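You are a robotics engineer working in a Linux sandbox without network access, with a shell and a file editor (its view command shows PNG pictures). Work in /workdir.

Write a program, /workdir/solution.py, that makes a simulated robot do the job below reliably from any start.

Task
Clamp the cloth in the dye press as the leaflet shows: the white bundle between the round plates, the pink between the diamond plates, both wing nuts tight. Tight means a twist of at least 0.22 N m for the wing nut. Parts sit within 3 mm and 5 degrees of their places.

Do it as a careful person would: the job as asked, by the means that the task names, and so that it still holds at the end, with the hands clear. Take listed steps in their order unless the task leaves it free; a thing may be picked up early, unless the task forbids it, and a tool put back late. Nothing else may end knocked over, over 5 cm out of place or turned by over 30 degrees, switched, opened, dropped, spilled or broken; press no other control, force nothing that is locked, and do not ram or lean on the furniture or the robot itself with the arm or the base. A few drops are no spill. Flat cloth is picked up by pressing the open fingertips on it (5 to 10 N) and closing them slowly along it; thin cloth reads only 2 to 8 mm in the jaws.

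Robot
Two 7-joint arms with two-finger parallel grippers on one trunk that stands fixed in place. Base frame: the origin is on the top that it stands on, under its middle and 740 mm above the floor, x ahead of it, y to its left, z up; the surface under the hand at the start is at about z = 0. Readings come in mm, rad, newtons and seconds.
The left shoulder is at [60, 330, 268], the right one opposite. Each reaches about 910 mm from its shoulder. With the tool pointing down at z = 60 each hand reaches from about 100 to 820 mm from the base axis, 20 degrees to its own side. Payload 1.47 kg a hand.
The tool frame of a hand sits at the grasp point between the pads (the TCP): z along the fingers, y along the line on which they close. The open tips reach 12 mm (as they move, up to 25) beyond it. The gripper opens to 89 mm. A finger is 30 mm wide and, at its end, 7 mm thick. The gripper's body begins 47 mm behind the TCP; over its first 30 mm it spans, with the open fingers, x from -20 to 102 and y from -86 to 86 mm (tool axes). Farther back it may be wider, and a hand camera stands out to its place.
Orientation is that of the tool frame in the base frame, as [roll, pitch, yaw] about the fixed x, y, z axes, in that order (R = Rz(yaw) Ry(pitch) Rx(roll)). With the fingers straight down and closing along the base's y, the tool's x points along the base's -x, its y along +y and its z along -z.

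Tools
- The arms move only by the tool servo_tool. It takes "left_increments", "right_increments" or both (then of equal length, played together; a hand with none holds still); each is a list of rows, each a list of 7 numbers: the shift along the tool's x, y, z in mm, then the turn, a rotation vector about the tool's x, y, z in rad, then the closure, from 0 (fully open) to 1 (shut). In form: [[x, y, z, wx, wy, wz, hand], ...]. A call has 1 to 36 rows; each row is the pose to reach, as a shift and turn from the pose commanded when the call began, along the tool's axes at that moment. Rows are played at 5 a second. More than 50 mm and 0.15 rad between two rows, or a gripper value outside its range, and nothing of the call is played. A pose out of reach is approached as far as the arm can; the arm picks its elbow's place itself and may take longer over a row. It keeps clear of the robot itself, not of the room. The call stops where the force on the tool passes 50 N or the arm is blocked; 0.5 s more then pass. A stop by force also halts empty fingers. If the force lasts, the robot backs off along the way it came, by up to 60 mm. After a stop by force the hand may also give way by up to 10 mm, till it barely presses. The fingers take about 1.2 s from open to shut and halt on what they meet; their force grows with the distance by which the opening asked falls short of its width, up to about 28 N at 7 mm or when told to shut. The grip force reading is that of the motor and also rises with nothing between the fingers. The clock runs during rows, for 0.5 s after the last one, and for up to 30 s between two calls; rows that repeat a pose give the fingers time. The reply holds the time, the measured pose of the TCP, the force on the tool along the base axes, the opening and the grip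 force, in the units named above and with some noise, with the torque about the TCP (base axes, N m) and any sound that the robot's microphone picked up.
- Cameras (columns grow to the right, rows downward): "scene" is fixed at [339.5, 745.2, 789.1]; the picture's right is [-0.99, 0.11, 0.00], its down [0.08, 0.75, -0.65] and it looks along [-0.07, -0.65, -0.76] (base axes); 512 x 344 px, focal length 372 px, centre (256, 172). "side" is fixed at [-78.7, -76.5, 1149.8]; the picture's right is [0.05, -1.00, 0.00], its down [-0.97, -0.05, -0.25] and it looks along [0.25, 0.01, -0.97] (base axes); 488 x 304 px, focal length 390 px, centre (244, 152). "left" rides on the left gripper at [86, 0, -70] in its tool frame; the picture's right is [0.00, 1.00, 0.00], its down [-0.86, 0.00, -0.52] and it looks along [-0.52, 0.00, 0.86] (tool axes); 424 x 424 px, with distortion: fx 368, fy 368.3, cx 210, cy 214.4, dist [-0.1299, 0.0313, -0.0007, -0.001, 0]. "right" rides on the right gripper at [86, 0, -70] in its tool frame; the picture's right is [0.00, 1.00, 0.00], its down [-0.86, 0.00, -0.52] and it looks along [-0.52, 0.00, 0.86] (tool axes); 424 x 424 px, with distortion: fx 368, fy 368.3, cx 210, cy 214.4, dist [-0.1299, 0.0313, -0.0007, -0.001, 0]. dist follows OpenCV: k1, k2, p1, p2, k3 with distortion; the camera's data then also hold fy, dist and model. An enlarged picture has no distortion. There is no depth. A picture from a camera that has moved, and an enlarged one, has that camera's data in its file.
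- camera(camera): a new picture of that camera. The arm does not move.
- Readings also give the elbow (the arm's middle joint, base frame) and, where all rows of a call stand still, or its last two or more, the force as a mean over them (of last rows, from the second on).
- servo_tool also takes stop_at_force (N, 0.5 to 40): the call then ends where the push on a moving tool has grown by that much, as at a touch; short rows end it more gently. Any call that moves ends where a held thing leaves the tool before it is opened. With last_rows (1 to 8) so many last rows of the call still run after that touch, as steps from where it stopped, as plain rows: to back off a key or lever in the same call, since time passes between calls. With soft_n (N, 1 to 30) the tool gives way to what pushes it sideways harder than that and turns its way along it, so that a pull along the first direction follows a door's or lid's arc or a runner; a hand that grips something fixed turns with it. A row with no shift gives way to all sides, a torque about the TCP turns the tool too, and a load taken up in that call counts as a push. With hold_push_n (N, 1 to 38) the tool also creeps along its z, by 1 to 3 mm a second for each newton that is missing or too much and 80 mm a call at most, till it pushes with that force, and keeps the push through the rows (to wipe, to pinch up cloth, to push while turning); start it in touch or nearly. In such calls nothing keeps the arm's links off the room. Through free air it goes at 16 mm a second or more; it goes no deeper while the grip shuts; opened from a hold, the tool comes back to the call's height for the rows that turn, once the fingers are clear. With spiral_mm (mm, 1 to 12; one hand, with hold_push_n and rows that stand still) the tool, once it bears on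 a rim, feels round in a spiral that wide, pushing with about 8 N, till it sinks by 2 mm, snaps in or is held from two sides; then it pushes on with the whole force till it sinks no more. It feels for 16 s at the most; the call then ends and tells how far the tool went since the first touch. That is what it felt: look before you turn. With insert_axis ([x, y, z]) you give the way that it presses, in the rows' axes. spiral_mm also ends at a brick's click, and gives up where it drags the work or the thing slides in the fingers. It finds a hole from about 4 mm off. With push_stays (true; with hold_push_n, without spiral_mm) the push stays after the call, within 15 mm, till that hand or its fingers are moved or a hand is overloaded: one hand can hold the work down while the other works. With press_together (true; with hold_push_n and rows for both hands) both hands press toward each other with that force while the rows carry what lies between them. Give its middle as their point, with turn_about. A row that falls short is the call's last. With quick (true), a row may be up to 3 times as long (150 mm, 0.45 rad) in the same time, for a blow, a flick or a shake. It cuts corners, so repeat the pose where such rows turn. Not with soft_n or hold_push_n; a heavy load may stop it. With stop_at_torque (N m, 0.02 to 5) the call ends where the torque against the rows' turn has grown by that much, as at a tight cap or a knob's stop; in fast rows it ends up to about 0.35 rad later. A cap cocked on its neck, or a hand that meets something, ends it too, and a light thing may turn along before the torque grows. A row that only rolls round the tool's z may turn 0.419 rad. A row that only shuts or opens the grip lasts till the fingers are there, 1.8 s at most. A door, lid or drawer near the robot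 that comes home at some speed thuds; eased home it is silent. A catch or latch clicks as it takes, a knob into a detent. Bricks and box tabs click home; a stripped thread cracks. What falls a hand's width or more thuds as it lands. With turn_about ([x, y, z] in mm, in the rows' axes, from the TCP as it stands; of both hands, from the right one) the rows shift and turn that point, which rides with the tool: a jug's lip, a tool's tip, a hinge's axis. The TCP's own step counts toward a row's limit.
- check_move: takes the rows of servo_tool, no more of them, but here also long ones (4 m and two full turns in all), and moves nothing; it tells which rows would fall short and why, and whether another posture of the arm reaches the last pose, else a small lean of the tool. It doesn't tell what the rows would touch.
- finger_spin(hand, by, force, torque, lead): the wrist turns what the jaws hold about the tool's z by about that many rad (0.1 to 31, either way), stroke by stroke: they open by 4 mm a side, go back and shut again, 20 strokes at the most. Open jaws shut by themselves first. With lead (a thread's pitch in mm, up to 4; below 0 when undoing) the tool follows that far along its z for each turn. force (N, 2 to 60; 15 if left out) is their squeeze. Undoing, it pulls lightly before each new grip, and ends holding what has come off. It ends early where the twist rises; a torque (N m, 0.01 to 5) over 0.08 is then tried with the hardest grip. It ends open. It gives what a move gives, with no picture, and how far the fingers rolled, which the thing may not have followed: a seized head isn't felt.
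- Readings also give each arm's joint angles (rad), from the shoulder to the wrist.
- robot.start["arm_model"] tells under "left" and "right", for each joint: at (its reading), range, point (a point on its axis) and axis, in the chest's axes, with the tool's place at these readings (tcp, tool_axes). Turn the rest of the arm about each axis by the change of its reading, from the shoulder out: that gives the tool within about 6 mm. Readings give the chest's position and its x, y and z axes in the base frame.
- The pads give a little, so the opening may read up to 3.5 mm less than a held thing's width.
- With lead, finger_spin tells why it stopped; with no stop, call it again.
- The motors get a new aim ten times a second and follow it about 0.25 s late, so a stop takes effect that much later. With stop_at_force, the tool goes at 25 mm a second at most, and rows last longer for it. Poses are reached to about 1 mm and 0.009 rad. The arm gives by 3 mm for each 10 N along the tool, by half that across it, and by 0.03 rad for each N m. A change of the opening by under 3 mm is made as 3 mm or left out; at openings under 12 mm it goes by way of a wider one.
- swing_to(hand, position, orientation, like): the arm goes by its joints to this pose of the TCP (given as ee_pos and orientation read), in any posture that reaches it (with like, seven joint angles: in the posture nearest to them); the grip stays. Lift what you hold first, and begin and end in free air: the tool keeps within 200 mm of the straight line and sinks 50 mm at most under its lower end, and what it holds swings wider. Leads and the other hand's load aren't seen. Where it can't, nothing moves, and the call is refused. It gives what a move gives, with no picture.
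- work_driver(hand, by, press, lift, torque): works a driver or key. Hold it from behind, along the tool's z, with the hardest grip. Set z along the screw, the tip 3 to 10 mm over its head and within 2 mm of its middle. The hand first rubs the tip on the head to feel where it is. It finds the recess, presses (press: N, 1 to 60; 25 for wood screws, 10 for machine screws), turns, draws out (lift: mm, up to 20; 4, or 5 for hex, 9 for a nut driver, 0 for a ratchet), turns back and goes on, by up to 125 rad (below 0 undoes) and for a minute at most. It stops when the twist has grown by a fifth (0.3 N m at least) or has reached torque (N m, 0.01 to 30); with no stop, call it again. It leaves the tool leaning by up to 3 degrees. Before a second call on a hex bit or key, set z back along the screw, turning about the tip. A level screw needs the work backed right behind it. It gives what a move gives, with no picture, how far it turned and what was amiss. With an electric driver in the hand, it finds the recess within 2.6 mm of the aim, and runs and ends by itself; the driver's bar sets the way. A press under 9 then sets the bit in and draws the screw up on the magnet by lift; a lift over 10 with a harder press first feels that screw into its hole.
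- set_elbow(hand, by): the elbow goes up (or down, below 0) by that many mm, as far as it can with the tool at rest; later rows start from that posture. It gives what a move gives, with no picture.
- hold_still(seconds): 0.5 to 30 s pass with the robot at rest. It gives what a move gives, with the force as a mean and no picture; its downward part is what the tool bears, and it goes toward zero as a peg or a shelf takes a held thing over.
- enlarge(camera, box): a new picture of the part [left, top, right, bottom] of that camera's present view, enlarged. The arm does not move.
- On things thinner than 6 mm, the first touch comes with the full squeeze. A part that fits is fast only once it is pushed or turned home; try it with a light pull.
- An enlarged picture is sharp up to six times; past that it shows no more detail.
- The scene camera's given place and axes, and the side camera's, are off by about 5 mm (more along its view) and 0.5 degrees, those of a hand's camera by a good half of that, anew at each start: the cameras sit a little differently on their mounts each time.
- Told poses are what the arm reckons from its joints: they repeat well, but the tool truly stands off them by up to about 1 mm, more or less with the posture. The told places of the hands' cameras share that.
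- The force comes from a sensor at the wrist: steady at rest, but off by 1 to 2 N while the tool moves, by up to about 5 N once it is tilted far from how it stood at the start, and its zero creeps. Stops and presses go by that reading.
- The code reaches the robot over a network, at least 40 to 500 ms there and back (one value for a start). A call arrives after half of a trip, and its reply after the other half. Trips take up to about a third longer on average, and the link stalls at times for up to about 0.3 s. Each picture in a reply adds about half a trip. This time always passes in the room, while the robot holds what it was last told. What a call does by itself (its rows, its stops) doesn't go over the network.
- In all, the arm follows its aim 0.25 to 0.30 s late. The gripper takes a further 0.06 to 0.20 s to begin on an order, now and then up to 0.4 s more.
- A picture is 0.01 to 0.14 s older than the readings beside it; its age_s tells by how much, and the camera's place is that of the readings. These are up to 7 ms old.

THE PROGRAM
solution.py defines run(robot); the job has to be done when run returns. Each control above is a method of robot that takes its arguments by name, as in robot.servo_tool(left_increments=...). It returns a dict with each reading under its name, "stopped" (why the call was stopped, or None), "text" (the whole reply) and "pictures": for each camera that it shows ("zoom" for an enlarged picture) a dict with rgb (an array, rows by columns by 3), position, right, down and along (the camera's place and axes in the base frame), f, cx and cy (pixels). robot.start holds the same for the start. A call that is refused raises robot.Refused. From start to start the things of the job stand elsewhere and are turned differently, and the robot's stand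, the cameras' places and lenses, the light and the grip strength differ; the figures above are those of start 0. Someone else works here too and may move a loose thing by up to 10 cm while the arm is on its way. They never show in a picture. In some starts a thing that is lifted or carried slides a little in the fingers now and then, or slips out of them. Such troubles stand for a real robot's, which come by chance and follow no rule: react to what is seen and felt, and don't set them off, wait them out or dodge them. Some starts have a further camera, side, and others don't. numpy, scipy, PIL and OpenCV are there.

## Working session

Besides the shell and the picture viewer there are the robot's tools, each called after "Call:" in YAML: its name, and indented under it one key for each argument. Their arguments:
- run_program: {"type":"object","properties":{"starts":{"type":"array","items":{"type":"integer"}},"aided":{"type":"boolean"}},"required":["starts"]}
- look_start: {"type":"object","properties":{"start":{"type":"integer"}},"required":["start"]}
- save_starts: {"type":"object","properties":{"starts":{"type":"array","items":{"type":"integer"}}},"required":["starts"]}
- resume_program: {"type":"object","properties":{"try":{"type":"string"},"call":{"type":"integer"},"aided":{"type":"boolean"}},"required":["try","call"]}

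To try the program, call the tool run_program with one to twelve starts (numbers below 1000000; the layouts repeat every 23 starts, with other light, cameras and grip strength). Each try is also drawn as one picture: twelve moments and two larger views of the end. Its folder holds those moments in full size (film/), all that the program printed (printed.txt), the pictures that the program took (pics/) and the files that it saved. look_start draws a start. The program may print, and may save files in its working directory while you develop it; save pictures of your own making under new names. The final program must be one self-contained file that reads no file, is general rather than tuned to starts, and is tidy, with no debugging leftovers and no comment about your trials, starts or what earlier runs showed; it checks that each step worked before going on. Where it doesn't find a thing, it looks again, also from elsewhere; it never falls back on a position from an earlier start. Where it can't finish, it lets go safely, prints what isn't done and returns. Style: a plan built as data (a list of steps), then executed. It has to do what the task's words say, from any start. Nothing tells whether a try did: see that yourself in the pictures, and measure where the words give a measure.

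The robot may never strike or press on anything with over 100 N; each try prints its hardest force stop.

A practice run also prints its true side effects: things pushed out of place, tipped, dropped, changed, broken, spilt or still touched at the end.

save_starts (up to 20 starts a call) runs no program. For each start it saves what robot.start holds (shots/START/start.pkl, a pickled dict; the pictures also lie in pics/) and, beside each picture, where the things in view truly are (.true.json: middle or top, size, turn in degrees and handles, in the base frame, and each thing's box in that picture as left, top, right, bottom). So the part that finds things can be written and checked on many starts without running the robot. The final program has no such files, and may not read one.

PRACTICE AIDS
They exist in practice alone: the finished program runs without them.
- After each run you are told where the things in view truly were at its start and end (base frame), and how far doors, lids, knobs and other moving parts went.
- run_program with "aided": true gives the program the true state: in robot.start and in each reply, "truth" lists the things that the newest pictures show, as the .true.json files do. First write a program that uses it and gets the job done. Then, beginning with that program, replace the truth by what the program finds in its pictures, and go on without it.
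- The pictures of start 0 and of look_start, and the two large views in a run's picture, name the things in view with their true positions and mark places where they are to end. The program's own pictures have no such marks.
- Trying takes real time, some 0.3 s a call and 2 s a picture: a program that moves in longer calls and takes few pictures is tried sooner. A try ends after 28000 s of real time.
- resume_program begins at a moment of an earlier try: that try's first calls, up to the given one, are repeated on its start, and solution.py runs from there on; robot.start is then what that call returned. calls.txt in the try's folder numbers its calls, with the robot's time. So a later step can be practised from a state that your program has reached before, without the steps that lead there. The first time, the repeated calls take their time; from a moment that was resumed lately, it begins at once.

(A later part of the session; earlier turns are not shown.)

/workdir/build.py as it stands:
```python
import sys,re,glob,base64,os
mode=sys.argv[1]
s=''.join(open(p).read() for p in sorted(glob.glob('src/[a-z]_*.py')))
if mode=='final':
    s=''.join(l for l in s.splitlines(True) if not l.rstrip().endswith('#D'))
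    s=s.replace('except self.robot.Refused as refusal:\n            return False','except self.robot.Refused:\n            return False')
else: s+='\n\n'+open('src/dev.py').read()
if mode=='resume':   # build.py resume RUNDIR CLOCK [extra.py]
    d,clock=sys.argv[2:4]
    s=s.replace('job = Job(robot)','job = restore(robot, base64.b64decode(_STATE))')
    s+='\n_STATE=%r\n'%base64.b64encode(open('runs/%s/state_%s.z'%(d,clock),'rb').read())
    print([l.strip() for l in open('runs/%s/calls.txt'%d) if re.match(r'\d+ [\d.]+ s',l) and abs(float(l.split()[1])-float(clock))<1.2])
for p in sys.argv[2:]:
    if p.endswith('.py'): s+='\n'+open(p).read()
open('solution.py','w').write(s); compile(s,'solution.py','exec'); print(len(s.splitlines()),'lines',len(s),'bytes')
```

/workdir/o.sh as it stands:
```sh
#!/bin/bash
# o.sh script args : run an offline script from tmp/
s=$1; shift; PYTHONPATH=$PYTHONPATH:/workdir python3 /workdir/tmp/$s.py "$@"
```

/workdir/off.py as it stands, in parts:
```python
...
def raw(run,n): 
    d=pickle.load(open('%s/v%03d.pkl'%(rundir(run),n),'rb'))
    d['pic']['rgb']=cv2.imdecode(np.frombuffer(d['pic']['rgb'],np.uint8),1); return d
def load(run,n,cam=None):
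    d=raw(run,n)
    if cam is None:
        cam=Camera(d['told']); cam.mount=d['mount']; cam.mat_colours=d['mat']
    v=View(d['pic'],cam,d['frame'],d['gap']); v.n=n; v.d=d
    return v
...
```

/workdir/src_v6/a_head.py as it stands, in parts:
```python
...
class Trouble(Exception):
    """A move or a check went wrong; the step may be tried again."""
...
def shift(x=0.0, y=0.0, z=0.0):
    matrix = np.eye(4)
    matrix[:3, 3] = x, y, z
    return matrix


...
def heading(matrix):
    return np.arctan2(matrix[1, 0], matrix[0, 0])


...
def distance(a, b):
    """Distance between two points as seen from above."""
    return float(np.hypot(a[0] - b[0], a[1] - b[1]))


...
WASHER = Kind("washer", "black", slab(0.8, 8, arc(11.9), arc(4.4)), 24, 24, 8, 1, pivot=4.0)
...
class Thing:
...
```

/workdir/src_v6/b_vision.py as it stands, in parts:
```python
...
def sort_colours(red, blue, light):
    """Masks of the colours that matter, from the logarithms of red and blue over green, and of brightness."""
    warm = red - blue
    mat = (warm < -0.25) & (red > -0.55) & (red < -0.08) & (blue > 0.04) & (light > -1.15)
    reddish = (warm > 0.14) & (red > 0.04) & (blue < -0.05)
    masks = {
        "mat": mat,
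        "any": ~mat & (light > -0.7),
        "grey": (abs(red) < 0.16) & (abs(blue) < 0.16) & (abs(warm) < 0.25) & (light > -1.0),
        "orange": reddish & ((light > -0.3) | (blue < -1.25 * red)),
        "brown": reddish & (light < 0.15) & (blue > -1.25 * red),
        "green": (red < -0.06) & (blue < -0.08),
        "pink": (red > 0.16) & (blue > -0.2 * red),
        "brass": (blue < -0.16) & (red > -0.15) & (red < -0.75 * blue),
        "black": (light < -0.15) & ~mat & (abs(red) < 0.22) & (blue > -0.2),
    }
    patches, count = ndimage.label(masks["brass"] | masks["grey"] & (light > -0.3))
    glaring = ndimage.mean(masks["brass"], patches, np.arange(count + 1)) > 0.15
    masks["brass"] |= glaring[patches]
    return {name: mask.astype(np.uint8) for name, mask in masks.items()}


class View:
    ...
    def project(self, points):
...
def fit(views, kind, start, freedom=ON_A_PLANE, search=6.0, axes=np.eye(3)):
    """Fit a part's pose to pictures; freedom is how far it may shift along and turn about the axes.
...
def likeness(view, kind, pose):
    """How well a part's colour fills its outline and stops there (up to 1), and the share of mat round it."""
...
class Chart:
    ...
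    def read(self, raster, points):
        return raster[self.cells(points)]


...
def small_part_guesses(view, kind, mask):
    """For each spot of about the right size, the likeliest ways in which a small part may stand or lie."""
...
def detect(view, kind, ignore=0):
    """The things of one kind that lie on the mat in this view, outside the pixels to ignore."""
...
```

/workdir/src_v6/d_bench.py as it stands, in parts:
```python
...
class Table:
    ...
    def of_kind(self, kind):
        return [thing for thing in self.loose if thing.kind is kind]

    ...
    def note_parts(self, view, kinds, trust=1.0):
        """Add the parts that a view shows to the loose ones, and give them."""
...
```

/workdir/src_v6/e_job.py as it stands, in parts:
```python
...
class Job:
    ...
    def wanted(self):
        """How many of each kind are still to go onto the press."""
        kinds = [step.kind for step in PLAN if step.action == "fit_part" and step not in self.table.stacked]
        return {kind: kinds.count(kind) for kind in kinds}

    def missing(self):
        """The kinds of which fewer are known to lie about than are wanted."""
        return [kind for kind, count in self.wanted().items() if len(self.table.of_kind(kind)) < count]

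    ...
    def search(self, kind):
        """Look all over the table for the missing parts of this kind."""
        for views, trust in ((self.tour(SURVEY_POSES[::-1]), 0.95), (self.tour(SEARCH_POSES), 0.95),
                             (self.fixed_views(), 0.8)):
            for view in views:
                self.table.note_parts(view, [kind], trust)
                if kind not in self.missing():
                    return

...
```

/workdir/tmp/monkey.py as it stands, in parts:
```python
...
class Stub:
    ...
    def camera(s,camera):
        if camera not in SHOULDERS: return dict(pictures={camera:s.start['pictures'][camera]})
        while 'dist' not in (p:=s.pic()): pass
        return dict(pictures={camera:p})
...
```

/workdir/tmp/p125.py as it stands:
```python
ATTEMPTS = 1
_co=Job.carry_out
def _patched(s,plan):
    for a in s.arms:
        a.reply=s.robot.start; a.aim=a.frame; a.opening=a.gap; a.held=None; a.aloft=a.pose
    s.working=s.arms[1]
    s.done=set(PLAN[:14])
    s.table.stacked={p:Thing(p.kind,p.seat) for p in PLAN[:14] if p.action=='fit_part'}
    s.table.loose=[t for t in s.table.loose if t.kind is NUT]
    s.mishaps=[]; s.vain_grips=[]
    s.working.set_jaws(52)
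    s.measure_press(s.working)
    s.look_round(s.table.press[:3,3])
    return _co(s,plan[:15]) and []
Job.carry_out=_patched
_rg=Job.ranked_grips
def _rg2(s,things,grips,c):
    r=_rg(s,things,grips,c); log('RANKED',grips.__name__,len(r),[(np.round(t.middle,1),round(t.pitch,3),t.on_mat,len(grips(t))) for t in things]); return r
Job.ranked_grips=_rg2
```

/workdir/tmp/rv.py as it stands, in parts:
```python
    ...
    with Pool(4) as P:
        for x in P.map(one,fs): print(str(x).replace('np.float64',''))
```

```bash
cd /workdir && grep -v "  play" runs/041_start125/log.txt | cut -c1-250 | tail -n 50
```

```text
check right [ 200.51 -173.02  200.      4.29    0.  ] every row is in reach
VIEW 1 right 858.0
stud [1.15 1.15 0.  ] 0.82
stud [1.5 1.  0. ] 0.78
PRESS right 213.94 -144.76 6.45 136.33
check right [ 222.25 -218.29  250.      1.68    0.  ] every row is in reach
calib 9 [-4.6  -2.1   3.65 -0.36 -0.71  2.21 21.46  1.54 -0.16] 0.26518184292156377
VIEW 2 right 864.7
check right [ 287.47 -136.45  250.      3.25    0.  ] every row is in reach
calib 10 [-4.68 -2.12  3.64 -0.33 -0.64  2.25 21.51  1.59 -0.17] 0.28259623526892597
VIEW 3 right 870.0
check right [205.63 -71.23 250.     4.82   0.  ] every row is in reach
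VIEW 4 right 875.2
check right [ 140.41 -153.07  250.      6.4     0.  ] every row is in reach
VIEW 5 right 880.4
seen wing nut [ 397.3 -202.6   10. ] 14.8 True 0.85
  hunt washer [  46.8 -175.8    4. ] [ 0.  0. 35.] 0.13 True
  hunt washer [  47.  -175.9    4. ] [ 0.  0. 22.] 0.12 True
  hunt washer [  46.8 -175.8    4. ] [ 0.  0. 35.] 0.13 True
STEP second washer 0 880.4 7 09:55:56
check right [ 270.   -150.    400.      6.28    0.  ] every row is in reach
VIEW 6 right 888.3
check right [ 240.   -110.    200.      3.14    0.  ] every row is in reach
VIEW 7 right 895.8
check right [ 420.   -150.    400.      3.14    0.  ] every row is in reach
VIEW 8 right 899.5
check right [ 400.   -520.    400.      3.14    0.  ] every row is in reach
VIEW 9 right 904.4
check right [ 330.   -440.    400.      5.48    0.  ] every row is in reach
VIEW 10 right 910.0
check right [ 200.   -680.    330.      3.14    0.  ] every row is in reach
check left [270. 150. 400.   0.   0.] every row is in reach
VIEW 11 left 922.6
seen washer [433.7 457.7   4. ] -92.7 True 0.71
seen washer [736.2 298.9   4. ] -17.7 True 0.68
seen washer [547.5  31.4  11.9] 17.8 False 0.68
RANKED fitting_grips 0 [(array([433.7, 457.7,   4. ]), 0.0, np.True_, 16), (array([736.2, 298.9,   4. ]), 0.0, np.True_, 16), (array([547.5,  31.4,  11.9]), 1.571, True, 0)]
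RANKED righting_grips 0 [(array([433.7, 457.7,   4. ]), 0.0, np.True_, 0), (array([736.2, 298.9,   4. ]), 0.0, np.True_, 0), (array([547.5,  31.4,  11.9]), 1.571, True, 2)]
RANKED levelling_grips 0 [(array([433.7, 457.7,   4. ]), 0.0, np.True_, 0), (array([736.2, 298.9,   4. ]), 0.0, np.True_, 0), (array([547.5,  31.4,  11.9]), 1.571, True, 0)]
RANKED shifting_grips 0 [(array([433.7, 457.7,   4. ]), 0.0, np.True_, 112), (array([736.2, 298.9,   4. ]), 0.0, np.True_, 112), (array([547.5,  31.4,  11.9]), 1.571, True, 28)]
TROUBLE the washer is out of reach
```

```bash
cd /workdir && sed -i 's/s.look_round(s.table.press\[:3,3\])/s.look_round(np.array([300.,0,0]))/' tmp/p125.py && cat >> tmp/p125.py <<'E'
_rl=Job.relay; _c=[0]
def _rl2(s,*a):
    _c[0]+=1
    if _c[0]>3: raise Trouble('enough')
    return _rl(s,*a)
Job.relay=_rl2
E
python3 build.py resume 040_start125 342.2 tmp/p125.py
```

```text
['229 341.1 s servo_tool', '230 342.2 s hold_still', '231 342.3 s enlarge', '232 342.8 s check_move']
2342 lines 817626 bytes
```

Call:
resume_program:
  try: "039_start125"
  call: 648

```text
start 125: the program ran to its end; ended at 911 s after 41 calls; force stops 0; side effects: none; picture: runs/042_start125/film.png
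truly, at the start (base frame, mm): dye press base middle [178.0, -147.0, 59.0], turned -176.0 degrees; round plate middle [144.0, 14.0, 5.0], turned -67.0 degrees; white cloth bundle middle [208.0, 204.0, 9.0], turned 23.0 degrees; round plate middle [269.0, 7.0, 5.0], turned -72.0 degrees; diamond plate middle [171.0, -348.0, 5.0], turned -70.0 degrees; pink cloth bundle middle [183.0, -499.0, 9.0], turned -52.0 degrees; diamond plate middle [284.0, -401.0, 5.0], turned -95.0 degrees; clamp bar middle [407.0, -345.0, 6.0], turned 117.0 degrees; thick washer middle [311.0, -109.0, 4.0], turned 68.0 degrees; thick washer middle [391.0, 55.0, 4.0], turned 28.0 degrees; wing nut middle [397.0, -203.0, 10.0], turned 16.0 degrees; wing nut middle [315.0, -183.0, 8.0], turned 144.0 degrees; leaflet middle [589.0, -173.0, 133.0], turned -87.0 degrees; sealed dye tub middle [515.0, 180.0, 42.0], turned -101.0 degrees; sealed dye tub middle [515.0, -580.0, 42.0], turned -74.0 degrees; sealed dye tub middle [355.0, -750.0, 42.0], turned -83.0 degrees
truly, at the end (base frame, mm): dye press base middle [213.0, -145.0, 59.0], turned -174.0 degrees; round plate middle [213.0, -144.0, 42.0], turned 6.0 degrees; white cloth bundle middle [213.0, -145.0, 29.0], turned 7.0 degrees; round plate middle [212.0, -144.0, 15.0], turned 6.0 degrees; diamond plate middle [213.0, -145.0, 78.0], turned 7.0 degrees; pink cloth bundle middle [212.0, -145.0, 65.0], turned 7.0 degrees; diamond plate middle [213.0, -145.0, 51.0], turned 6.0 degrees; clamp bar middle [214.0, -145.0, 89.0], turned -174.0 degrees; thick washer middle [306.0, 20.0, 11.0], turned 30.0 degrees; thick washer middle [145.0, -153.0, 99.0], turned 73.0 degrees; wing nut middle [397.0, -203.0, 10.0], turned 16.0 degrees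; wing nut middle [382.0, 216.0, 10.0], turned -149.0 degrees; wound wool ball middle [335.0, 770.0, 32.0], turned 60.0 degrees; sealed dye tub middle [515.0, -580.0, 42.0], turned -74.0 degrees
second washer: the washer is out of reach
```

```bash
cd /workdir && grep -v "  play" runs/042_start125/log.txt | grep -v -E "^(VIEW|calib|stud)" | cut -c1-250 | tail -n 60
```

```text
check right [ 200.51 -173.02  200.      4.29    0.  ] every row is in reach
PRESS right 213.79 -144.86 6.45 136.33
check right [308.31 -73.53 250.     1.68   0.  ] every row is in reach
check right [373.53   8.31 250.     3.25   0.  ] every row is in reach
check right [291.69  73.53 250.     4.82   0.  ] every row is in reach
check right [226.47  -8.31 250.     6.4    0.  ] every row is in reach
seen wing nut [ 397.7 -204.1    7.8] 15.9 False 0.88
seen wing nut [ 396.1 -201.9   10. ] 15.9 True 0.92
seen wing nut [379.7 216.7  10. ] 32.5 True 0.88
  hunt washer [305.   21.3  10.2] [-167.  -83.  -80.] 0.44 True
  hunt washer [305.   21.3  10.3] [-114.   73. -179.] 0.44 True
  hunt washer [305.   20.8  10.4] [ 99. -57.  18.] 0.44 True
  hunt washer [305.   21.3  10.2] [-167.  -83.  -80.] 0.44 True
STEP second washer 0 880.3 7 10:03:09
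check right [ 270.   -150.    400.      6.28    0.  ] every row is in reach
check right [ 240.   -110.    200.      3.14    0.  ] every row is in reach
check right [ 420.   -150.    400.      3.14    0.  ] every row is in reach
check right [ 400.   -520.    400.      3.14    0.  ] every row is in reach
check right [ 330.   -440.    400.      5.48    0.  ] every row is in reach
seen washer [ 734.9 -678.4    4. ] -30.8 True 0.72
RANKED fitting_grips 0 [(array([ 734.9, -678.4,    4. ]), 0.0, np.True_, 16)]
RANKED righting_grips 0 [(array([ 734.9, -678.4,    4. ]), 0.0, np.True_, 0)]
RANKED levelling_grips 0 [(array([ 734.9, -678.4,    4. ]), 0.0, np.True_, 0)]
RANKED shifting_grips 0 [(array([ 734.9, -678.4,    4. ]), 0.0, np.True_, 112)]
TROUBLE the washer is out of reach
```

```bash
cd /workdir && cat tmp/off.py && python3 build.py dev && cat > tmp/w1.py <<'E'
from off import *
rows=[]
for n in (2,3,4,5):
    v=load((42,125),n) if 'load' in globals() else None
    c=v.project(np.array([306,20,11.])).astype(int)
    crop=lambda im: cv2.resize(im[max(c[1]-30,0):c[1]+30,max(c[0]-30,0):c[0]+30],(300,300),interpolation=cv2.INTER_NEAREST)
    a=crop(np.clip(v.rgb,0,255).astype(np.uint8)[...,::-1]); b=crop(np.dstack([v.colours['mat']*255,v.colours['black']*255,v.hidden*255]))
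    rows.append(np.vstack([a,b]))
    for gs in small_part_guesses(v,WASHER,v.colours['black']):
        for g in gs:
            pose,sup=fit([v],WASHER,g,search=3.0); print(n,np.round(Thing(WASHER,pose).middle,1),round(np.degrees(heading(pose))),round(sup,2),np.round(likeness(v,WASHER,pose),2))
cv2.imwrite('/workdir/my/w1.png',np.hstack(rows))
E
./o.sh w1
```

```text
4 41 [(array([ 1.1, -0.8]), 0.09, 0.53, 0.67, 0.02), (array([-0.4, -0.4]), 0.28, 0.99, 0.97, -0.11)]
4 45 [(array([ 0.2, -0.1]), 0.64, 0.14, 0.55, -0.51), (array([ 0.6, -0.7]), 0.21, 0.71, 0.67, -0.01)]
4 50 [(array([-0. ,  0.6]), 0.6, 0.14, 0.55, -0.47), (array([0.1, 0. ]), 0.6, 0.25, 0.68, -1.07)]
4 111 [(array([0.2, 0.7]), 0.65, 0.15, 0.63, -0.26), (array([0.4, 0.1]), 0.63, 0.21, 0.85, -0.88)]
4 172 [(array([-0.2,  0.4]), 0.66, 0.15, 0.63, -0.28), (array([ 0.1, -0.2]), 0.64, 0.21, 0.84, -0.86)]
12 52 [(array([-1.1, -0.6]), 0.13, 0.4, 0.54, 0.13), (array([0.4, 0.3]), 0.27, 0.45, 0.55, 0.01)]
12 56 [(array([ 0.1, -0.5]), 0.49, 0.08, 0.77, -1.04), (array([-0.8, -0. ]), 0.23, 0.33, 0.29, -0.12)]
12 117 [(array([ 0.2, -0.4]), 0.55, 0.11, 0.71, -1.08), (array([0.4, 1.1]), 0.41, 0.71, 0.69, -0.14)]
12 178 [(array([ 0.1, -0.4]), 0.54, 0.12, 0.71, -1.09), (array([0.6, 1.1]), 0.42, 0.71, 0.7, -0.13)]
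20 62 [(array([-0.1, -0.5]), 0.13, 0.27, 0.37, -0.01), (array([-0.2,  0.8]), 0.27, 0.47, 0.55, 0.01)]
20 66 [(array([-0.8, -0.5]), 0.63, -0.07, 0.32, -0.1), (array([-1.1,  0.4]), 0.33, 0.36, 0.51, 0.09)]
20 67 [(array([-0.8, -0.5]), 0.66, -0.06, 0.31, -0.11), (array([-1.1,  0.4]), 0.31, 0.35, 0.5, 0.08)]
20 75 [(array([-1.1, -1.1]), 0.47, -0.06, 0.22, -0.27), (array([-1.1,  0.9]), 0.35, 0.36, 0.68, 0.07)]
20 76 [(array([-1.1, -1. ]), 0.47, -0.06, 0.22, -0.27), (array([-1.1,  1.1]), 0.36, 0.37, 0.67, 0.06)]cat: tmp/off.py: No such file or directory
```

```bash
cd /workdir && cat off.py; python3 build.py dev
```

```text
import sys,os,pickle,cv2,numpy as np,glob
os.makedirs('/workdir/tmp',exist_ok=True); os.chdir('/workdir/tmp'); sys.path.insert(0,'/workdir')
import solution as S
from solution import *
S.log=lambda *a:print(*a)
def rundir(run): return glob.glob('/workdir/runs/%03d_start%s'%(run if isinstance(run,tuple) else (run,'*')))[0]
def raw(run,n): 
    d=pickle.load(open('%s/v%03d.pkl'%(rundir(run),n),'rb'))
    d['pic']['rgb']=cv2.imdecode(np.frombuffer(d['pic']['rgb'],np.uint8),1); return d
def load(run,n,cam=None):
    d=raw(run,n)
    if cam is None:
        cam=Camera(d['told']); cam.mount=d['mount']; cam.mat_colours=d['mat']
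    v=View(d['pic'],cam,d['frame'],d['gap']); v.n=n; v.d=d
    return v
COL=dict(mat=(120,60,0),grey=(255,255,255),orange=(0,140,255),brown=(20,50,110),green=(0,200,0),pink=(200,100,255),brass=(0,230,230),black=(90,90,90))
def masks(v):
    im=np.zeros(v.size+(3,),np.uint8)
    for k,c in COL.items(): im[v.colours[k]>0]=c
    return np.hstack([v.d['pic']['rgb'][...,::-1],im])
class Fake:
    class Refused(Exception): pass
    def __init__(s,start): s.start=pickle.load(open('/workdir/shots/%d/start.pkl'%start,'rb'))
    def check_move(s,**k): return dict(text='ok')
def state(run,clock=None):
    fs=sorted(glob.glob(rundir(run)+'/state_*.z'),key=lambda f:float(f.split('_')[-1][:-2]))
    f=fs[-1] if clock is None else rundir(run)+'/state_%s.z'%clock
    return S.restore(Fake(run[1]%23),open(f,'rb').read())
def show(relief,pts=(),box=(-100,500,-450,450),name='r.png',k=6):
    im=cv2.applyColorMap((np.sqrt(relief.heights)*14).clip(0,255).astype(np.uint8),cv2.COLORMAP_VIRIDIS)
    im=cv2.resize(im,None,fx=k,fy=k,interpolation=cv2.INTER_NEAREST)
    for p in pts: cv2.circle(im,tuple(np.round((relief.chart.pixels(np.array(p))+.5)*k).astype(int).tolist()),1,(0,0,255),-1)
    a=(relief.chart.pixels(np.array([box[0],box[2]]))*k).astype(int); b=(relief.chart.pixels(np.array([box[1],box[3]]))*k).astype(int)
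    im=im[a[1]:b[1],a[0]:b[0]].transpose(1,0,2)[::-1,::-1]
    if name: cv2.imwrite('/workdir/my/'+name,im)
    return im
2314 lines 119071 bytes
```

```bash
cd /workdir && cat > tmp/wz1.py <<'E'
from off import *
rows=[]
for n in (2,3,4,5):
    v=load((42,125),n)
    c=v.project(np.array([306,20,11.])).astype(int)
    crop=lambda im: cv2.resize(im[max(c[1]-30,0):c[1]+30,max(c[0]-30,0):c[0]+30],(300,300),interpolation=cv2.INTER_NEAREST)
    a=crop(np.clip(v.rgb,0,255).astype(np.uint8)[...,::-1]); b=crop(np.dstack([v.colours['mat']*255,v.colours['black']*255,v.hidden*255]))
    rows.append(np.vstack([a,b]))
    for gs in small_part_guesses(v,WASHER,v.colours['black']):
        for g in gs:
            pose,sup=fit([v],WASHER,g,search=3.0); print(n,np.round(Thing(WASHER,pose).middle,1),round(np.degrees(heading(pose))),round(sup,2),np.round(likeness(v,WASHER,pose),2))
cv2.imwrite('/workdir/my/w1.png',np.hstack(rows))
E
./o.sh wz1
```

```text
2 [ 294.5 -130.5    4. ] -6 0.37 [0.49 0.12]
2 [ 297.9 -132.1   11.9] 72 0.47 [0.45 0.11]
2 [358.2 326.4   4. ] -63 0.55 [0.39 0.4 ]
2 [354.4 317.3  11.9] 68 0.52 [0.34 0.37]
2 [302.5  26.2   4. ] -164 0.53 [0.36 0.99]
2 [303.7  18.9  11.9] 35 0.65 [0.5 1. ]
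2 [302.5  26.2   4. ] -164 0.53 [0.36 0.99]
2 [303.7  18.9  11.9] 35 0.65 [0.5 1. ]
2 [ 262.3 -164.2    4. ] 8 0.75 [0.55 0.  ]
2 [ 259.6 -157.2   11.9] 5 0.97 [0.82 0.  ]
2 [499.3 161.5   4. ] 14 0.38 [0.18 0.39]
2 [495.9 153.8  11.9] -2 0.37 [0.12 0.35]
3 [-84.5  37.    4. ] -46 0.77 [0.54 0.  ]
3 [-64.2  37.5  11.9] 55 0.68 [0.58 0.  ]
3 [-134.1   12.7    4. ] -22 0.28 [0.27 0.  ]
3 [-120.5   31.1   11.9] 11 0.8 [0.47 0.  ]
3 [-135.5  -34.1    4. ] -37 0.0 [0.21 0.05]
3 [-120.3  -29.2   11.9] 94 0.94 [0.37 0.04]
3 [-130.7   -6.2    4. ] 8 1.0 [0.49 0.05]
3 [-122.   -10.1   11.9] 157 0.77 [0.43 0.03]
3 [-49.3 -30.9   4. ] 14 0.51 [0.43 0.  ]
3 [-41.2 -34.   11.9] 121 0.52 [0.5 0. ]
3 [35.8 -0.6  4. ] -16 0.24 [0.25 0.  ]
3 [48.9 -3.2 11.9] 51 0.27 [0.29 0.07]
4 [ 294.4 -114.3    4. ] -51 0.68 [0.46 0.49]
4 [ 289.8 -108.6   11.9] 53 0.54 [0.45 0.25]
4 [  79.5 -288.5    4. ] 8 0.71 [0.96 0.  ]
4 [  79.3 -272.6   11.9] 65 0.51 [0.69 0.  ]
4 [ 240.5 -131.     4. ] -20 0.68 [0.14 0.  ]
4 [ 245.7 -124.    11.9] 105 0.64 [0.08 0.  ]
4 [305.4  19.5   4. ] -42 0.41 [0.33 0.97]
4 [306.4  21.1  11.9] 37 0.55 [0.5 1. ]
4 [305.4  19.5   4. ] -42 0.41 [0.33 0.97]
4 [306.4  21.1  11.9] 37 0.55 [0.5 1. ]
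4 [ 239.8 -145.     4. ] 9 0.74 [0.16 0.  ]
4 [ 246.2 -143.6   11.9] 74 0.38 [0.31 0.  ]
5 [ 233.4 -115.8    4. ] -5 0.44 [0.28 0.21]
5 [ 228.  -109.8   11.9] 19 0.73 [0.63 0.28]
5 [ 189.8 -130.9    4. ] -59 0.39 [0.39 0.  ]
5 [ 186.3 -127.    11.9] 8 0.47 [0.25 0.  ]
5 [305.9  26.1   4. ] -41 0.34 [0.34 0.98]
5 [304.1  20.3  11.9] 30 0.69 [0.68 1.  ]
5 [649.7 -77.9   4. ] -25 1.0 [0.87 0.  ]
5 [651.1 -71.   11.9] -5 0.31 [0.45 0.  ]
5 [646.2  40.5   4. ] 16 0.47 [0.3  0.19]
5 [600.4  29.3  11.9] 5 0.45 [-0.02  0.  ]
5 [737.4  76.5   4. ] 0 0.0 [0.87 0.66]
5 [729.3  75.5  11.9] 95 0.0 [0.81 0.66]
```

View /workdir/my/w1.png

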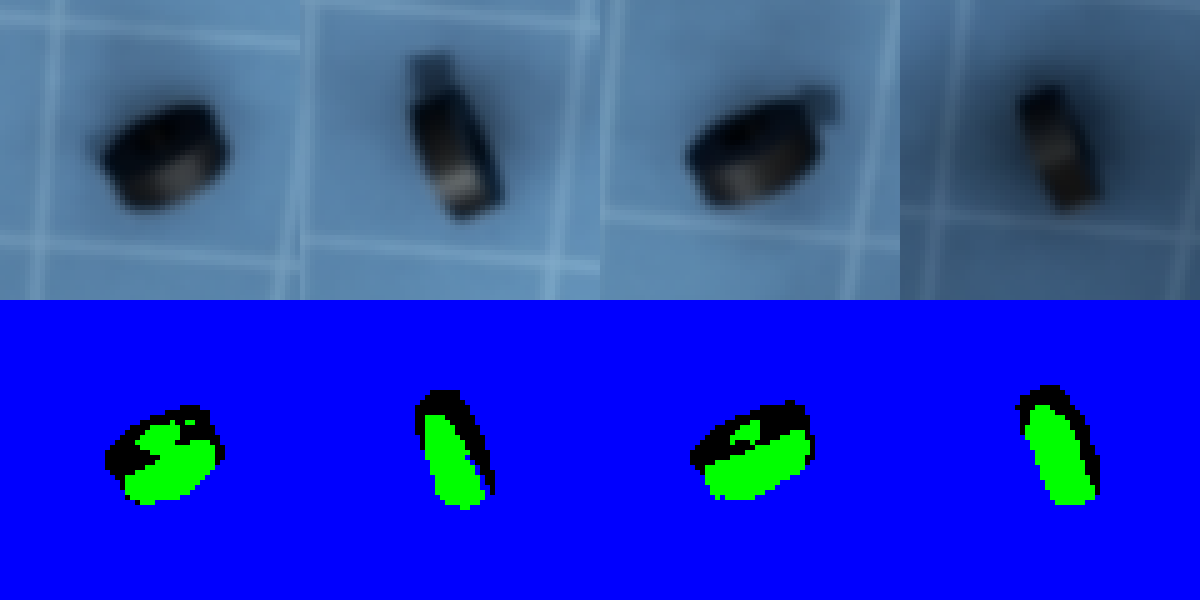

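```bash
cd /workdir && cat > tmp/wz2.py <<'E'
from off import *
cap=[]
_s=S.sort_colours
def sc(r,b,l): cap.append((r,b,l)); return _s(r,b,l)
S.sort_colours=sc
for n in (2,5):
    v=load((42,125),n); r,b,l=cap[-1]
    c=v.project(np.array([306,20,11.])).astype(int)
    for name,a in zip('rbl',(r,b,l)): print(name,np.round(a[c[1]-16:c[1]+12,c[0]-3].astype(float),2))
E
./o.sh wz2; for d in runs/*; do n=$(ls $d | grep -c '^v.*pkl'); [ $n -gt 40 ] && echo -n "$(basename $d):$n "; done; nproc
```

```text
r [-0.28 -0.29 -0.28 -0.28 -0.29 -0.29 -0.29 -0.28 -0.27 -0.28 -0.32 -0.39 -0.36 -0.25 -0.21 -0.24 -0.28 -0.33 -0.35 -0.3  -0.18 -0.08 -0.04 -0.03 -0.05 -0.12 -0.24 -0.27]
b [0.24 0.24 0.24 0.24 0.24 0.24 0.24 0.23 0.22 0.24 0.28 0.35 0.37 0.33 0.32 0.32 0.34 0.36 0.36 0.34 0.27 0.17 0.1  0.08 0.1  0.15 0.22 0.24]
l [-0.13 -0.15 -0.17 -0.2  -0.25 -0.3  -0.34 -0.38 -0.47 -0.68 -1.11 -1.69 -2.11 -2.23 -2.29 -2.25 -2.12 -2.01 -1.93 -1.88 -1.74 -1.54 -1.42 -1.42 -1.44 -1.45 -1.27 -0.8 ]
r [-0.34 -0.34 -0.34 -0.34 -0.37 -0.39 -0.32 -0.21 -0.13 -0.11 -0.08 -0.06 -0.06 -0.04 -0.02 -0.03 -0.04 -0.07 -0.09 -0.14 -0.2  -0.24 -0.26 -0.28 -0.29 -0.3  -0.31 -0.31]
b [0.28 0.28 0.29 0.31 0.35 0.39 0.39 0.32 0.26 0.2  0.18 0.17 0.14 0.11 0.09 0.08 0.08 0.09 0.12 0.15 0.19 0.22 0.24 0.25 0.26 0.26 0.27 0.26]
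l [-0.73 -0.81 -0.92 -1.11 -1.45 -1.88 -2.13 -2.13 -2.02 -1.89 -1.76 -1.63 -1.49 -1.34 -1.23 -1.14 -1.06 -1.   -0.98 -1.   -1.01 -0.96 -0.88 -0.8  -0.74 -0.69 -0.64 -0.61]
011_start20:41 012_start20:55 013_start12:238 013_start20:80 013_start4:232 014_start12:83 014_start4:69 016_start22:78 016_start30:89 016_start6:82 021_start1:78 021_start11:61 021_start18:83 021_start19:71 021_start2:69 021_start21:44 021_start23:76 021_start3:114 021_start30:83 021_start9:93 024_start10:82 024_start13:68 024_start15:71 024_start16:74 024_start17:81 024_start21:78 024_start5:67 024_start8:93 026_start40:72 026_start41:114 026_start42:97 026_start43:66 026_start44:91 026_start45:102 026_start46:92 026_start47:86 026_start48:75 026_start49:75 026_start50:79 026_start53:89 027_start54:108 027_start55:82 027_start56:95 027_start57:72 027_start58:74 027_start59:146 027_start60:82 027_start61:75 027_start62:80 027_start68:84 027_start74:77 027_start75:104 028_start54:59 031_start61:61 032_start76:83 032_start77:71 032_start78:91 032_start79:118 032_start80:66 032_start81:65 032_start82:84 032_start83:83 032_start84:73 032_start85:95 032_start86:82 032_start87:80 034_start88:95 034_start89:66 034_start90:77 034_start91:77 034_start92:118 034_start93:93 034_start94:71 034_start95:72 034_start96:130 034_start97:78 034_start98:117 034_start99:110 036_start100:73 036_start101:97 036_start102:83 036_start103:65 036_start104:69 036_start105:75 036_start106:81 036_start107:71 036_start108:74 036_start109:77 036_start92:99 036_start99:79 040_start125:46 2
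```

```bash
cd /workdir && cat > tmp/wz3.py <<'E'
from off import *
import re
S.log=lambda *a:None; S.draw=lambda *a:None
_s=S.sort_colours; TH=[None]
def sc(r,b,l):
    m=_s(r,b,l)
    if TH[0]: m['black']|=(l<TH[0]).astype(np.uint8)
    return m
S.sort_colours=sc
ths=(None,-1.3,-1.55)
part=int(sys.argv[1])
runs=[d for d in sorted(glob.glob('/workdir/runs/03[246]_*')) if os.path.exists(d+'/log.txt')][part::2]
res={t:dict(sv=[],err=[],fp=[],near=[],nerr=[],hand=[]) for t in ths}
for d in runs:
    run=tuple(map(int,re.findall(r'(\d+)_start(\d+)',d)[0])); L=open(d+'/log.txt').read().splitlines()
    sv=[l for l in L if l.startswith('SURVEY')]
    if not sv: continue
    ws=[np.array(eval(m)) for m in re.findall(r"'washer', (\[[^\]]*\])",sv[0])]
    near=[];n=0
    for l in L:
        if l.startswith('VIEW'): n=int(l.split()[1])
        m=re.match(r'recognise washer \[([^\]]*)\]',l)
        if m and float(m[1].split()[2])==0: near.append((n,np.array(m[1].split(),float)))
    for t in ths:
        TH[0]=t; R=res[t]; best=[0]*len(ws)
        last={s:raw(run,k)['mount'] for k in range(1,11) for s in [raw(run,k)['side']]}
        for k in range(1,11):
            v=load(run,k); v.camera.mount=last[v.d['side']]
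            for th in detect(v,WASHER):
                i=int(np.argmin([distance(w,th.middle) for w in ws]))
                if distance(ws[i],th.middle)<12: best[i]=max(best[i],th.score); R['err'].append((th.score,th.upright))
                else: R['fp'].append((round(th.score,2),run,k,np.round(th.middle).tolist()))
        R['sv']+=best
        for n,p in near:
            v=load(run,n); pose,sup=fit([v],WASHER,shift(*p),search=4.0); R['near'].append((sup,likeness(v,WASHER,pose)[0])); R['nerr'].append(distance(pose[:3,3],p))
for t in ths:
    R=res[t]; e=np.array(R['err'])
    print(t,'best',np.round(np.percentile(R['sv'],[0,10,50]),2),'n',len(e),'edge',(e[:,1]==0).sum(),'near',np.round(np.percentile(R['near'],[0,10,50],axis=0).T,2).tolist(),'shift',np.round(np.percentile(R['nerr'],[50,90,100]),2),'fp',len(R['fp']),sorted(R['fp'])[::-1][:6])
E
(./o.sh wz3 0 > tmp/wz3a.txt &  ./o.sh wz3 1 > tmp/wz3b.txt; wait); cat tmp/wz3a.txt tmp/wz3b.txt | sed 's/np.float64//g'
```

```text
None best [0.85 0.87 0.91] n 102 edge 6 near [[0.55, 0.61, 0.7], [0.52, 0.7, 0.86]] shift [0.01 0.02 0.05] fp 25 [((0.84), (34, 90), 9, [117.0, -171.0, 12.0]), ((0.8), (36, 108), 9, [145.0, -53.0, 12.0]), ((0.8), (32, 86), 9, [98.0, -56.0, 12.0]), ((0.8), (32, 86), 4, [88.0, 35.0, 12.0]), ((0.79), (32, 76), 8, [258.0, -454.0, 12.0]), ((0.77), (36, 100), 4, [54.0, 141.0, 12.0])]
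-1.3 best [0.86 0.88 0.93] n 105 edge 7 near [[0.62, 0.72, 0.84], [0.54, 0.76, 0.92]] shift [0.05 0.08 0.54] fp 22 [((0.8), (36, 108), 9, [145.0, -53.0, 12.0]), ((0.8), (32, 86), 9, [98.0, -56.0, 12.0]), ((0.8), (32, 86), 4, [88.0, 35.0, 12.0]), ((0.79), (32, 76), 8, [258.0, -454.0, 12.0]), ((0.77), (36, 100), 4, [54.0, 141.0, 12.0]), ((0.75), (36, 100), 4, [41.0, 142.0, 12.0])]
-1.55 best [0.86 0.88 0.92] n 103 edge 7 near [[0.56, 0.67, 0.79], [0.53, 0.74, 0.91]] shift [0.05 0.08 0.4 ] fp 23 [((0.84), (34, 90), 9, [117.0, -171.0, 12.0]), ((0.8), (36, 108), 9, [145.0, -53.0, 12.0]), ((0.8), (32, 86), 9, [98.0, -56.0, 12.0]), ((0.8), (32, 86), 4, [88.0, 35.0, 12.0]), ((0.79), (32, 76), 8, [258.0, -454.0, 12.0]), ((0.77), (36, 100), 4, [54.0, 141.0, 12.0])]
None best [0.82 0.88 0.91] n 111 edge 3 near [[0.51, 0.61, 0.73], [0.51, 0.77, 0.88]] shift [0.01 0.02 0.14] fp 23 [((0.78), (34, 93), 9, [163.0, -38.0, 12.0]), ((0.75), (34, 95), 5, [738.0, 239.0, 4.0]), ((0.75), (32, 85), 9, [152.0, -56.0, 12.0]), ((0.75), (32, 83), 5, [737.0, 225.0, 4.0]), ((0.75), (32, 77), 4, [51.0, 142.0, 12.0]), ((0.74), (34, 89), 1, [485.0, 760.0, 4.0])]
-1.3 best [0.85 0.9  0.93] n 111 edge 2 near [[0.6, 0.73, 0.84], [0.54, 0.79, 0.92]] shift [0.04 0.08 0.93] fp 20 [((0.78), (34, 93), 9, [163.0, -38.0, 12.0]), ((0.75), (34, 95), 5, [738.0, 239.0, 4.0]), ((0.75), (32, 85), 9, [152.0, -56.0, 12.0]), ((0.75), (32, 83), 5, [737.0, 225.0, 4.0]), ((0.74), (34, 89), 1, [485.0, 760.0, 4.0]), ((0.72), (36, 109), 10, [738.0, -344.0, 4.0])]
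-1.55 best [0.84 0.89 0.92] n 111 edge 3 near [[0.56, 0.72, 0.8], [0.53, 0.78, 0.92]] shift [0.04 0.08 0.94] fp 20 [((0.78), (34, 93), 9, [163.0, -38.0, 12.0]), ((0.75), (34, 95), 5, [738.0, 239.0, 4.0]), ((0.75), (32, 85), 9, [152.0, -56.0, 12.0]), ((0.75), (32, 83), 5, [737.0, 225.0, 4.0]), ((0.74), (34, 89), 1, [485.0, 760.0, 4.0]), ((0.72), (36, 109), 10, [738.0, -344.0, 4.0])]
```

```bash
cd /workdir && cat > tmp/e1.py <<'E'
def sub(f,a,b):
    s=open(f).read()
    if b in s: return print('already',f)
    assert s.count(a)==1,(f,a,s.count(a)); open(f,'w').write(s.replace(a,b))
sub('src/b_vision.py','''"black": (light < -0.15) & ~mat & (abs(red) < 0.22) & (blue > -0.2),''','''"black": (light < -0.15) & ~mat & (abs(red) < 0.22) & (blue > -0.2) | (light < -1.3),''')
sub('src/e_job.py','''                self.table.note_parts(view, [kind], trust)
                if kind not in self.missing():
                    return''','''                self.table.note_parts(view, [kind], trust)
                if sum(thing.score > 0.79 for thing in self.table.of_kind(kind)) >= self.wanted()[kind]:
                    return''')
sub('src/e_job.py','''"""Look all over the table for the missing parts of this kind."""''','''"""Look all over the table, until the missing parts of this kind have been seen beyond doubt."""''')
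E
python3 tmp/e1.py; python3 build.py resume 040_start125 342.2 tmp/p125.py
```

```text
['229 341.1 s servo_tool', '230 342.2 s hold_still', '231 342.3 s enlarge', '232 342.8 s check_move']
2342 lines 817732 bytes
```

Call:
resume_program:
  try: "039_start125"
  call: 648

```text
start 125: the program ran to its end; ended at 989 s after 101 calls; force stops 0; side effects: none; picture: runs/043_start125/film.png
truly, at the start (base frame, mm): dye press base middle [178.0, -147.0, 59.0], turned -176.0 degrees; round plate middle [144.0, 14.0, 5.0], turned -67.0 degrees; white cloth bundle middle [208.0, 204.0, 9.0], turned 23.0 degrees; round plate middle [269.0, 7.0, 5.0], turned -72.0 degrees; diamond plate middle [171.0, -348.0, 5.0], turned -70.0 degrees; pink cloth bundle middle [183.0, -499.0, 9.0], turned -52.0 degrees; diamond plate middle [284.0, -401.0, 5.0], turned -95.0 degrees; clamp bar middle [407.0, -345.0, 6.0], turned 117.0 degrees; thick washer middle [311.0, -109.0, 4.0], turned 68.0 degrees; thick washer middle [391.0, 55.0, 4.0], turned 28.0 degrees; wing nut middle [397.0, -203.0, 10.0], turned 16.0 degrees; wing nut middle [315.0, -183.0, 8.0], turned 144.0 degrees; leaflet middle [589.0, -173.0, 133.0], turned -87.0 degrees; sealed dye tub middle [515.0, 180.0, 42.0], turned -101.0 degrees; sealed dye tub middle [515.0, -580.0, 42.0], turned -74.0 degrees; sealed dye tub middle [355.0, -750.0, 42.0], turned -83.0 degrees
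truly, at the end (base frame, mm): dye press base middle [213.0, -145.0, 59.0], turned -174.0 degrees; round plate middle [213.0, -144.0, 42.0], turned 6.0 degrees; white cloth bundle middle [213.0, -145.0, 29.0], turned 7.0 degrees; round plate middle [212.0, -144.0, 15.0], turned 6.0 degrees; diamond plate middle [213.0, -145.0, 78.0], turned 7.0 degrees; pink cloth bundle middle [212.0, -145.0, 65.0], turned 7.0 degrees; diamond plate middle [213.0, -145.0, 51.0], turned 6.0 degrees; clamp bar middle [214.0, -145.0, 89.0], turned -174.0 degrees; thick washer middle [182.0, 38.0, 11.0], turned 60.0 degrees; thick washer middle [145.0, -153.0, 99.0], turned 73.0 degrees; wing nut middle [397.0, -203.0, 10.0], turned 16.0 degrees; wing nut middle [382.0, 216.0, 10.0], turned -149.0 degrees; wound wool ball middle [335.0, 770.0, 32.0], turned 60.0 degrees; sealed dye tub middle [355.0, 350.0, 42.0], turned -110.0 degrees; sealed dye tub middle [515.0, 180.0, 42.0], turned -101.0 degrees
second washer: enough
```

```bash
cd /workdir && grep -v "  play" $(ls -d runs/*_start125 | tail -n 1)/log.txt | grep -v -E "^(VIEW|calib|stud)" | cut -c1-250 | tail -n 60
```

```text
seen wing nut [379.3 216.4  10. ] 31.6 True 0.88
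  hunt washer [305.2  20.3  10.4] [ 90. -45.  29.] 0.7 True
  hunt washer [305.2  20.3  10.4] [ -91.   74. -151.] 0.7 True
  hunt washer [305.2  20.3  10.4] [  88.  -80. -149.] 0.7 True
  hunt washer [305.2  20.3  10.4] [ 90. -45.  29.] 0.7 True
STEP second washer 0 880.4 7 10:20:55
RANKED fitting_grips 0 [(array([305.2,  20.3,  10.4]), 1.575, True, 0)]
RANKED righting_grips 1 [(array([305.2,  20.3,  10.4]), 1.575, True, 2)]
RANKED levelling_grips 0 [(array([305.2,  20.3,  10.4]), 1.575, True, 0)]
RANKED shifting_grips 51 [(array([305.2,  20.3,  10.4]), 1.575, True, 28)]
check right [346.49 -52.73 168.     5.23   0.95] every row is in reach
check right [305.22  20.3  168.     3.66  -0.  ] every row is in reach
check right [220.   -20.   168.     4.71   0.  ] every row is in reach
PICK right washer [305.  20.  10.] Grip(yaw=np.float64(-2.6273721451176444), tilt=0.0, ahead=np.float64(0.0), by=2, rise=0.0, tip_back=0.0)
check right [305.22  20.3  168.     3.66  -0.  ] every row is in reach
seen washer [308.2  21.5  11.9] 29.9 False 0.74
recognise washer [303.29  23.97  11.87] [-2.9  -1.05  0.  ] 30.4 0.86 0.91
gripped 7.9 8.0 24.7 [ 0.4  0.1 -0.7]
SETDOWN [220.   -20.    27.78   4.71   0.  ]
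check right [220.   -20.   168.     4.71   0.  ] every row is in reach
RANKED fitting_grips 0 [(array([219.9, -19.6,  11.9]), 1.571, True, 0)]
RANKED righting_grips 2 [(array([219.9, -19.6,  11.9]), 1.571, True, 2)]
RANKED levelling_grips 0 [(array([219.9, -19.6,  11.9]), 1.571, True, 0)]
RANKED shifting_grips 37 [(array([219.9, -19.6,  11.9]), 1.571, True, 28)]
check right [303.75 -19.84 168.     6.28   0.95] every row is in reach
check right [ 200.   -680.    330.      3.14    0.  ] every row is in reach
check left [303.75 -19.84 168.    -0.     0.95] every row is in reach
check left [200.   680.   330.     3.14   0.  ] every row is in reach
check right [219.88 -19.61 168.     4.71  -0.  ] every row is in reach
check right [280.     0.   168.     4.19   0.  ] every row is in reach
PICK right washer [220. -20.  12.] Grip(yaw=np.float64(-1.5737001009787097), tilt=0.0, ahead=np.float64(0.0), by=2, rise=0.0, tip_back=0.0)
check right [219.88 -19.61 168.     4.71  -0.  ] every row is in reach
seen washer [220.5 -19.1  11.9] 89.4 False 0.71
seen washer [220.5 -19.1  11.9] 89.4 False 0.71
seen washer [220.5 -19.1  11.9] 89.4 False 0.71
seen wing nut [ 396.8 -202.1   10. ] 13.5 True 0.93
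recognise washer [216.18 -19.13  11.87] [-0.3  -0.08  0.  ] 89.7 0.89 0.91
gripped 7.9 8.0 25.0 [ 0.7  0.  -0.5]
SETDOWN [280.     0.    26.34   4.19   0.  ]
check right [280.     0.   168.     4.19   0.  ] every row is in reach
RANKED fitting_grips 0 [(array([277.3,   0.4,  11.9]), 1.571, True, 0)]
RANKED righting_grips 3 [(array([277.3,   0.4,  11.9]), 1.571, True, 2)]
RANKED levelling_grips 0 [(array([277.3,   0.4,  11.9]), 1.571, True, 0)]
RANKED shifting_grips 43 [(array([277.3,   0.4,  11.9]), 1.571, True, 28)]
check right [204.6   42.28 168.     2.62   0.95] every row is in reach
check right [349.97 -41.44 168.     5.76   0.95] every row is in reach
check right [ 200.   -680.    330.      3.14    0.  ] every row is in reach
check left [349.97 -41.44 168.    -0.52   0.95] every row is in reach
check left [200.   680.   330.     3.14   0.  ] every row is in reach
check right [277.28   0.41 168.     4.19  -0.  ] every row is in reach
check right [180.    40.   168.     4.19   0.  ] every row is in reach
PICK right washer [277.   0.  12.] Grip(yaw=np.float64(-2.093330653943483), tilt=0.0, ahead=np.float64(0.0), by=2, rise=0.0, tip_back=0.0)
check right [277.28   0.41 168.     4.19  -0.  ] every row is in reach
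seen washer [279.4   1.8  11.9] 60.5 False 0.74
recognise washer [274.71   1.98  11.87] [-1.25 -1.74  0.  ] 60.5 0.87 0.96
gripped 7.9 8.0 24.7 [ 0.2  0.3 -0.1]
SETDOWN [180.    40.    26.34   4.19   0.  ]
check right [180.    40.   168.     4.19   0.  ] every row is in reach
RANKED fitting_grips 0 [(array([180.7,  39.8,  11.9]), 1.571, True, 0)]
TROUBLE enough
```

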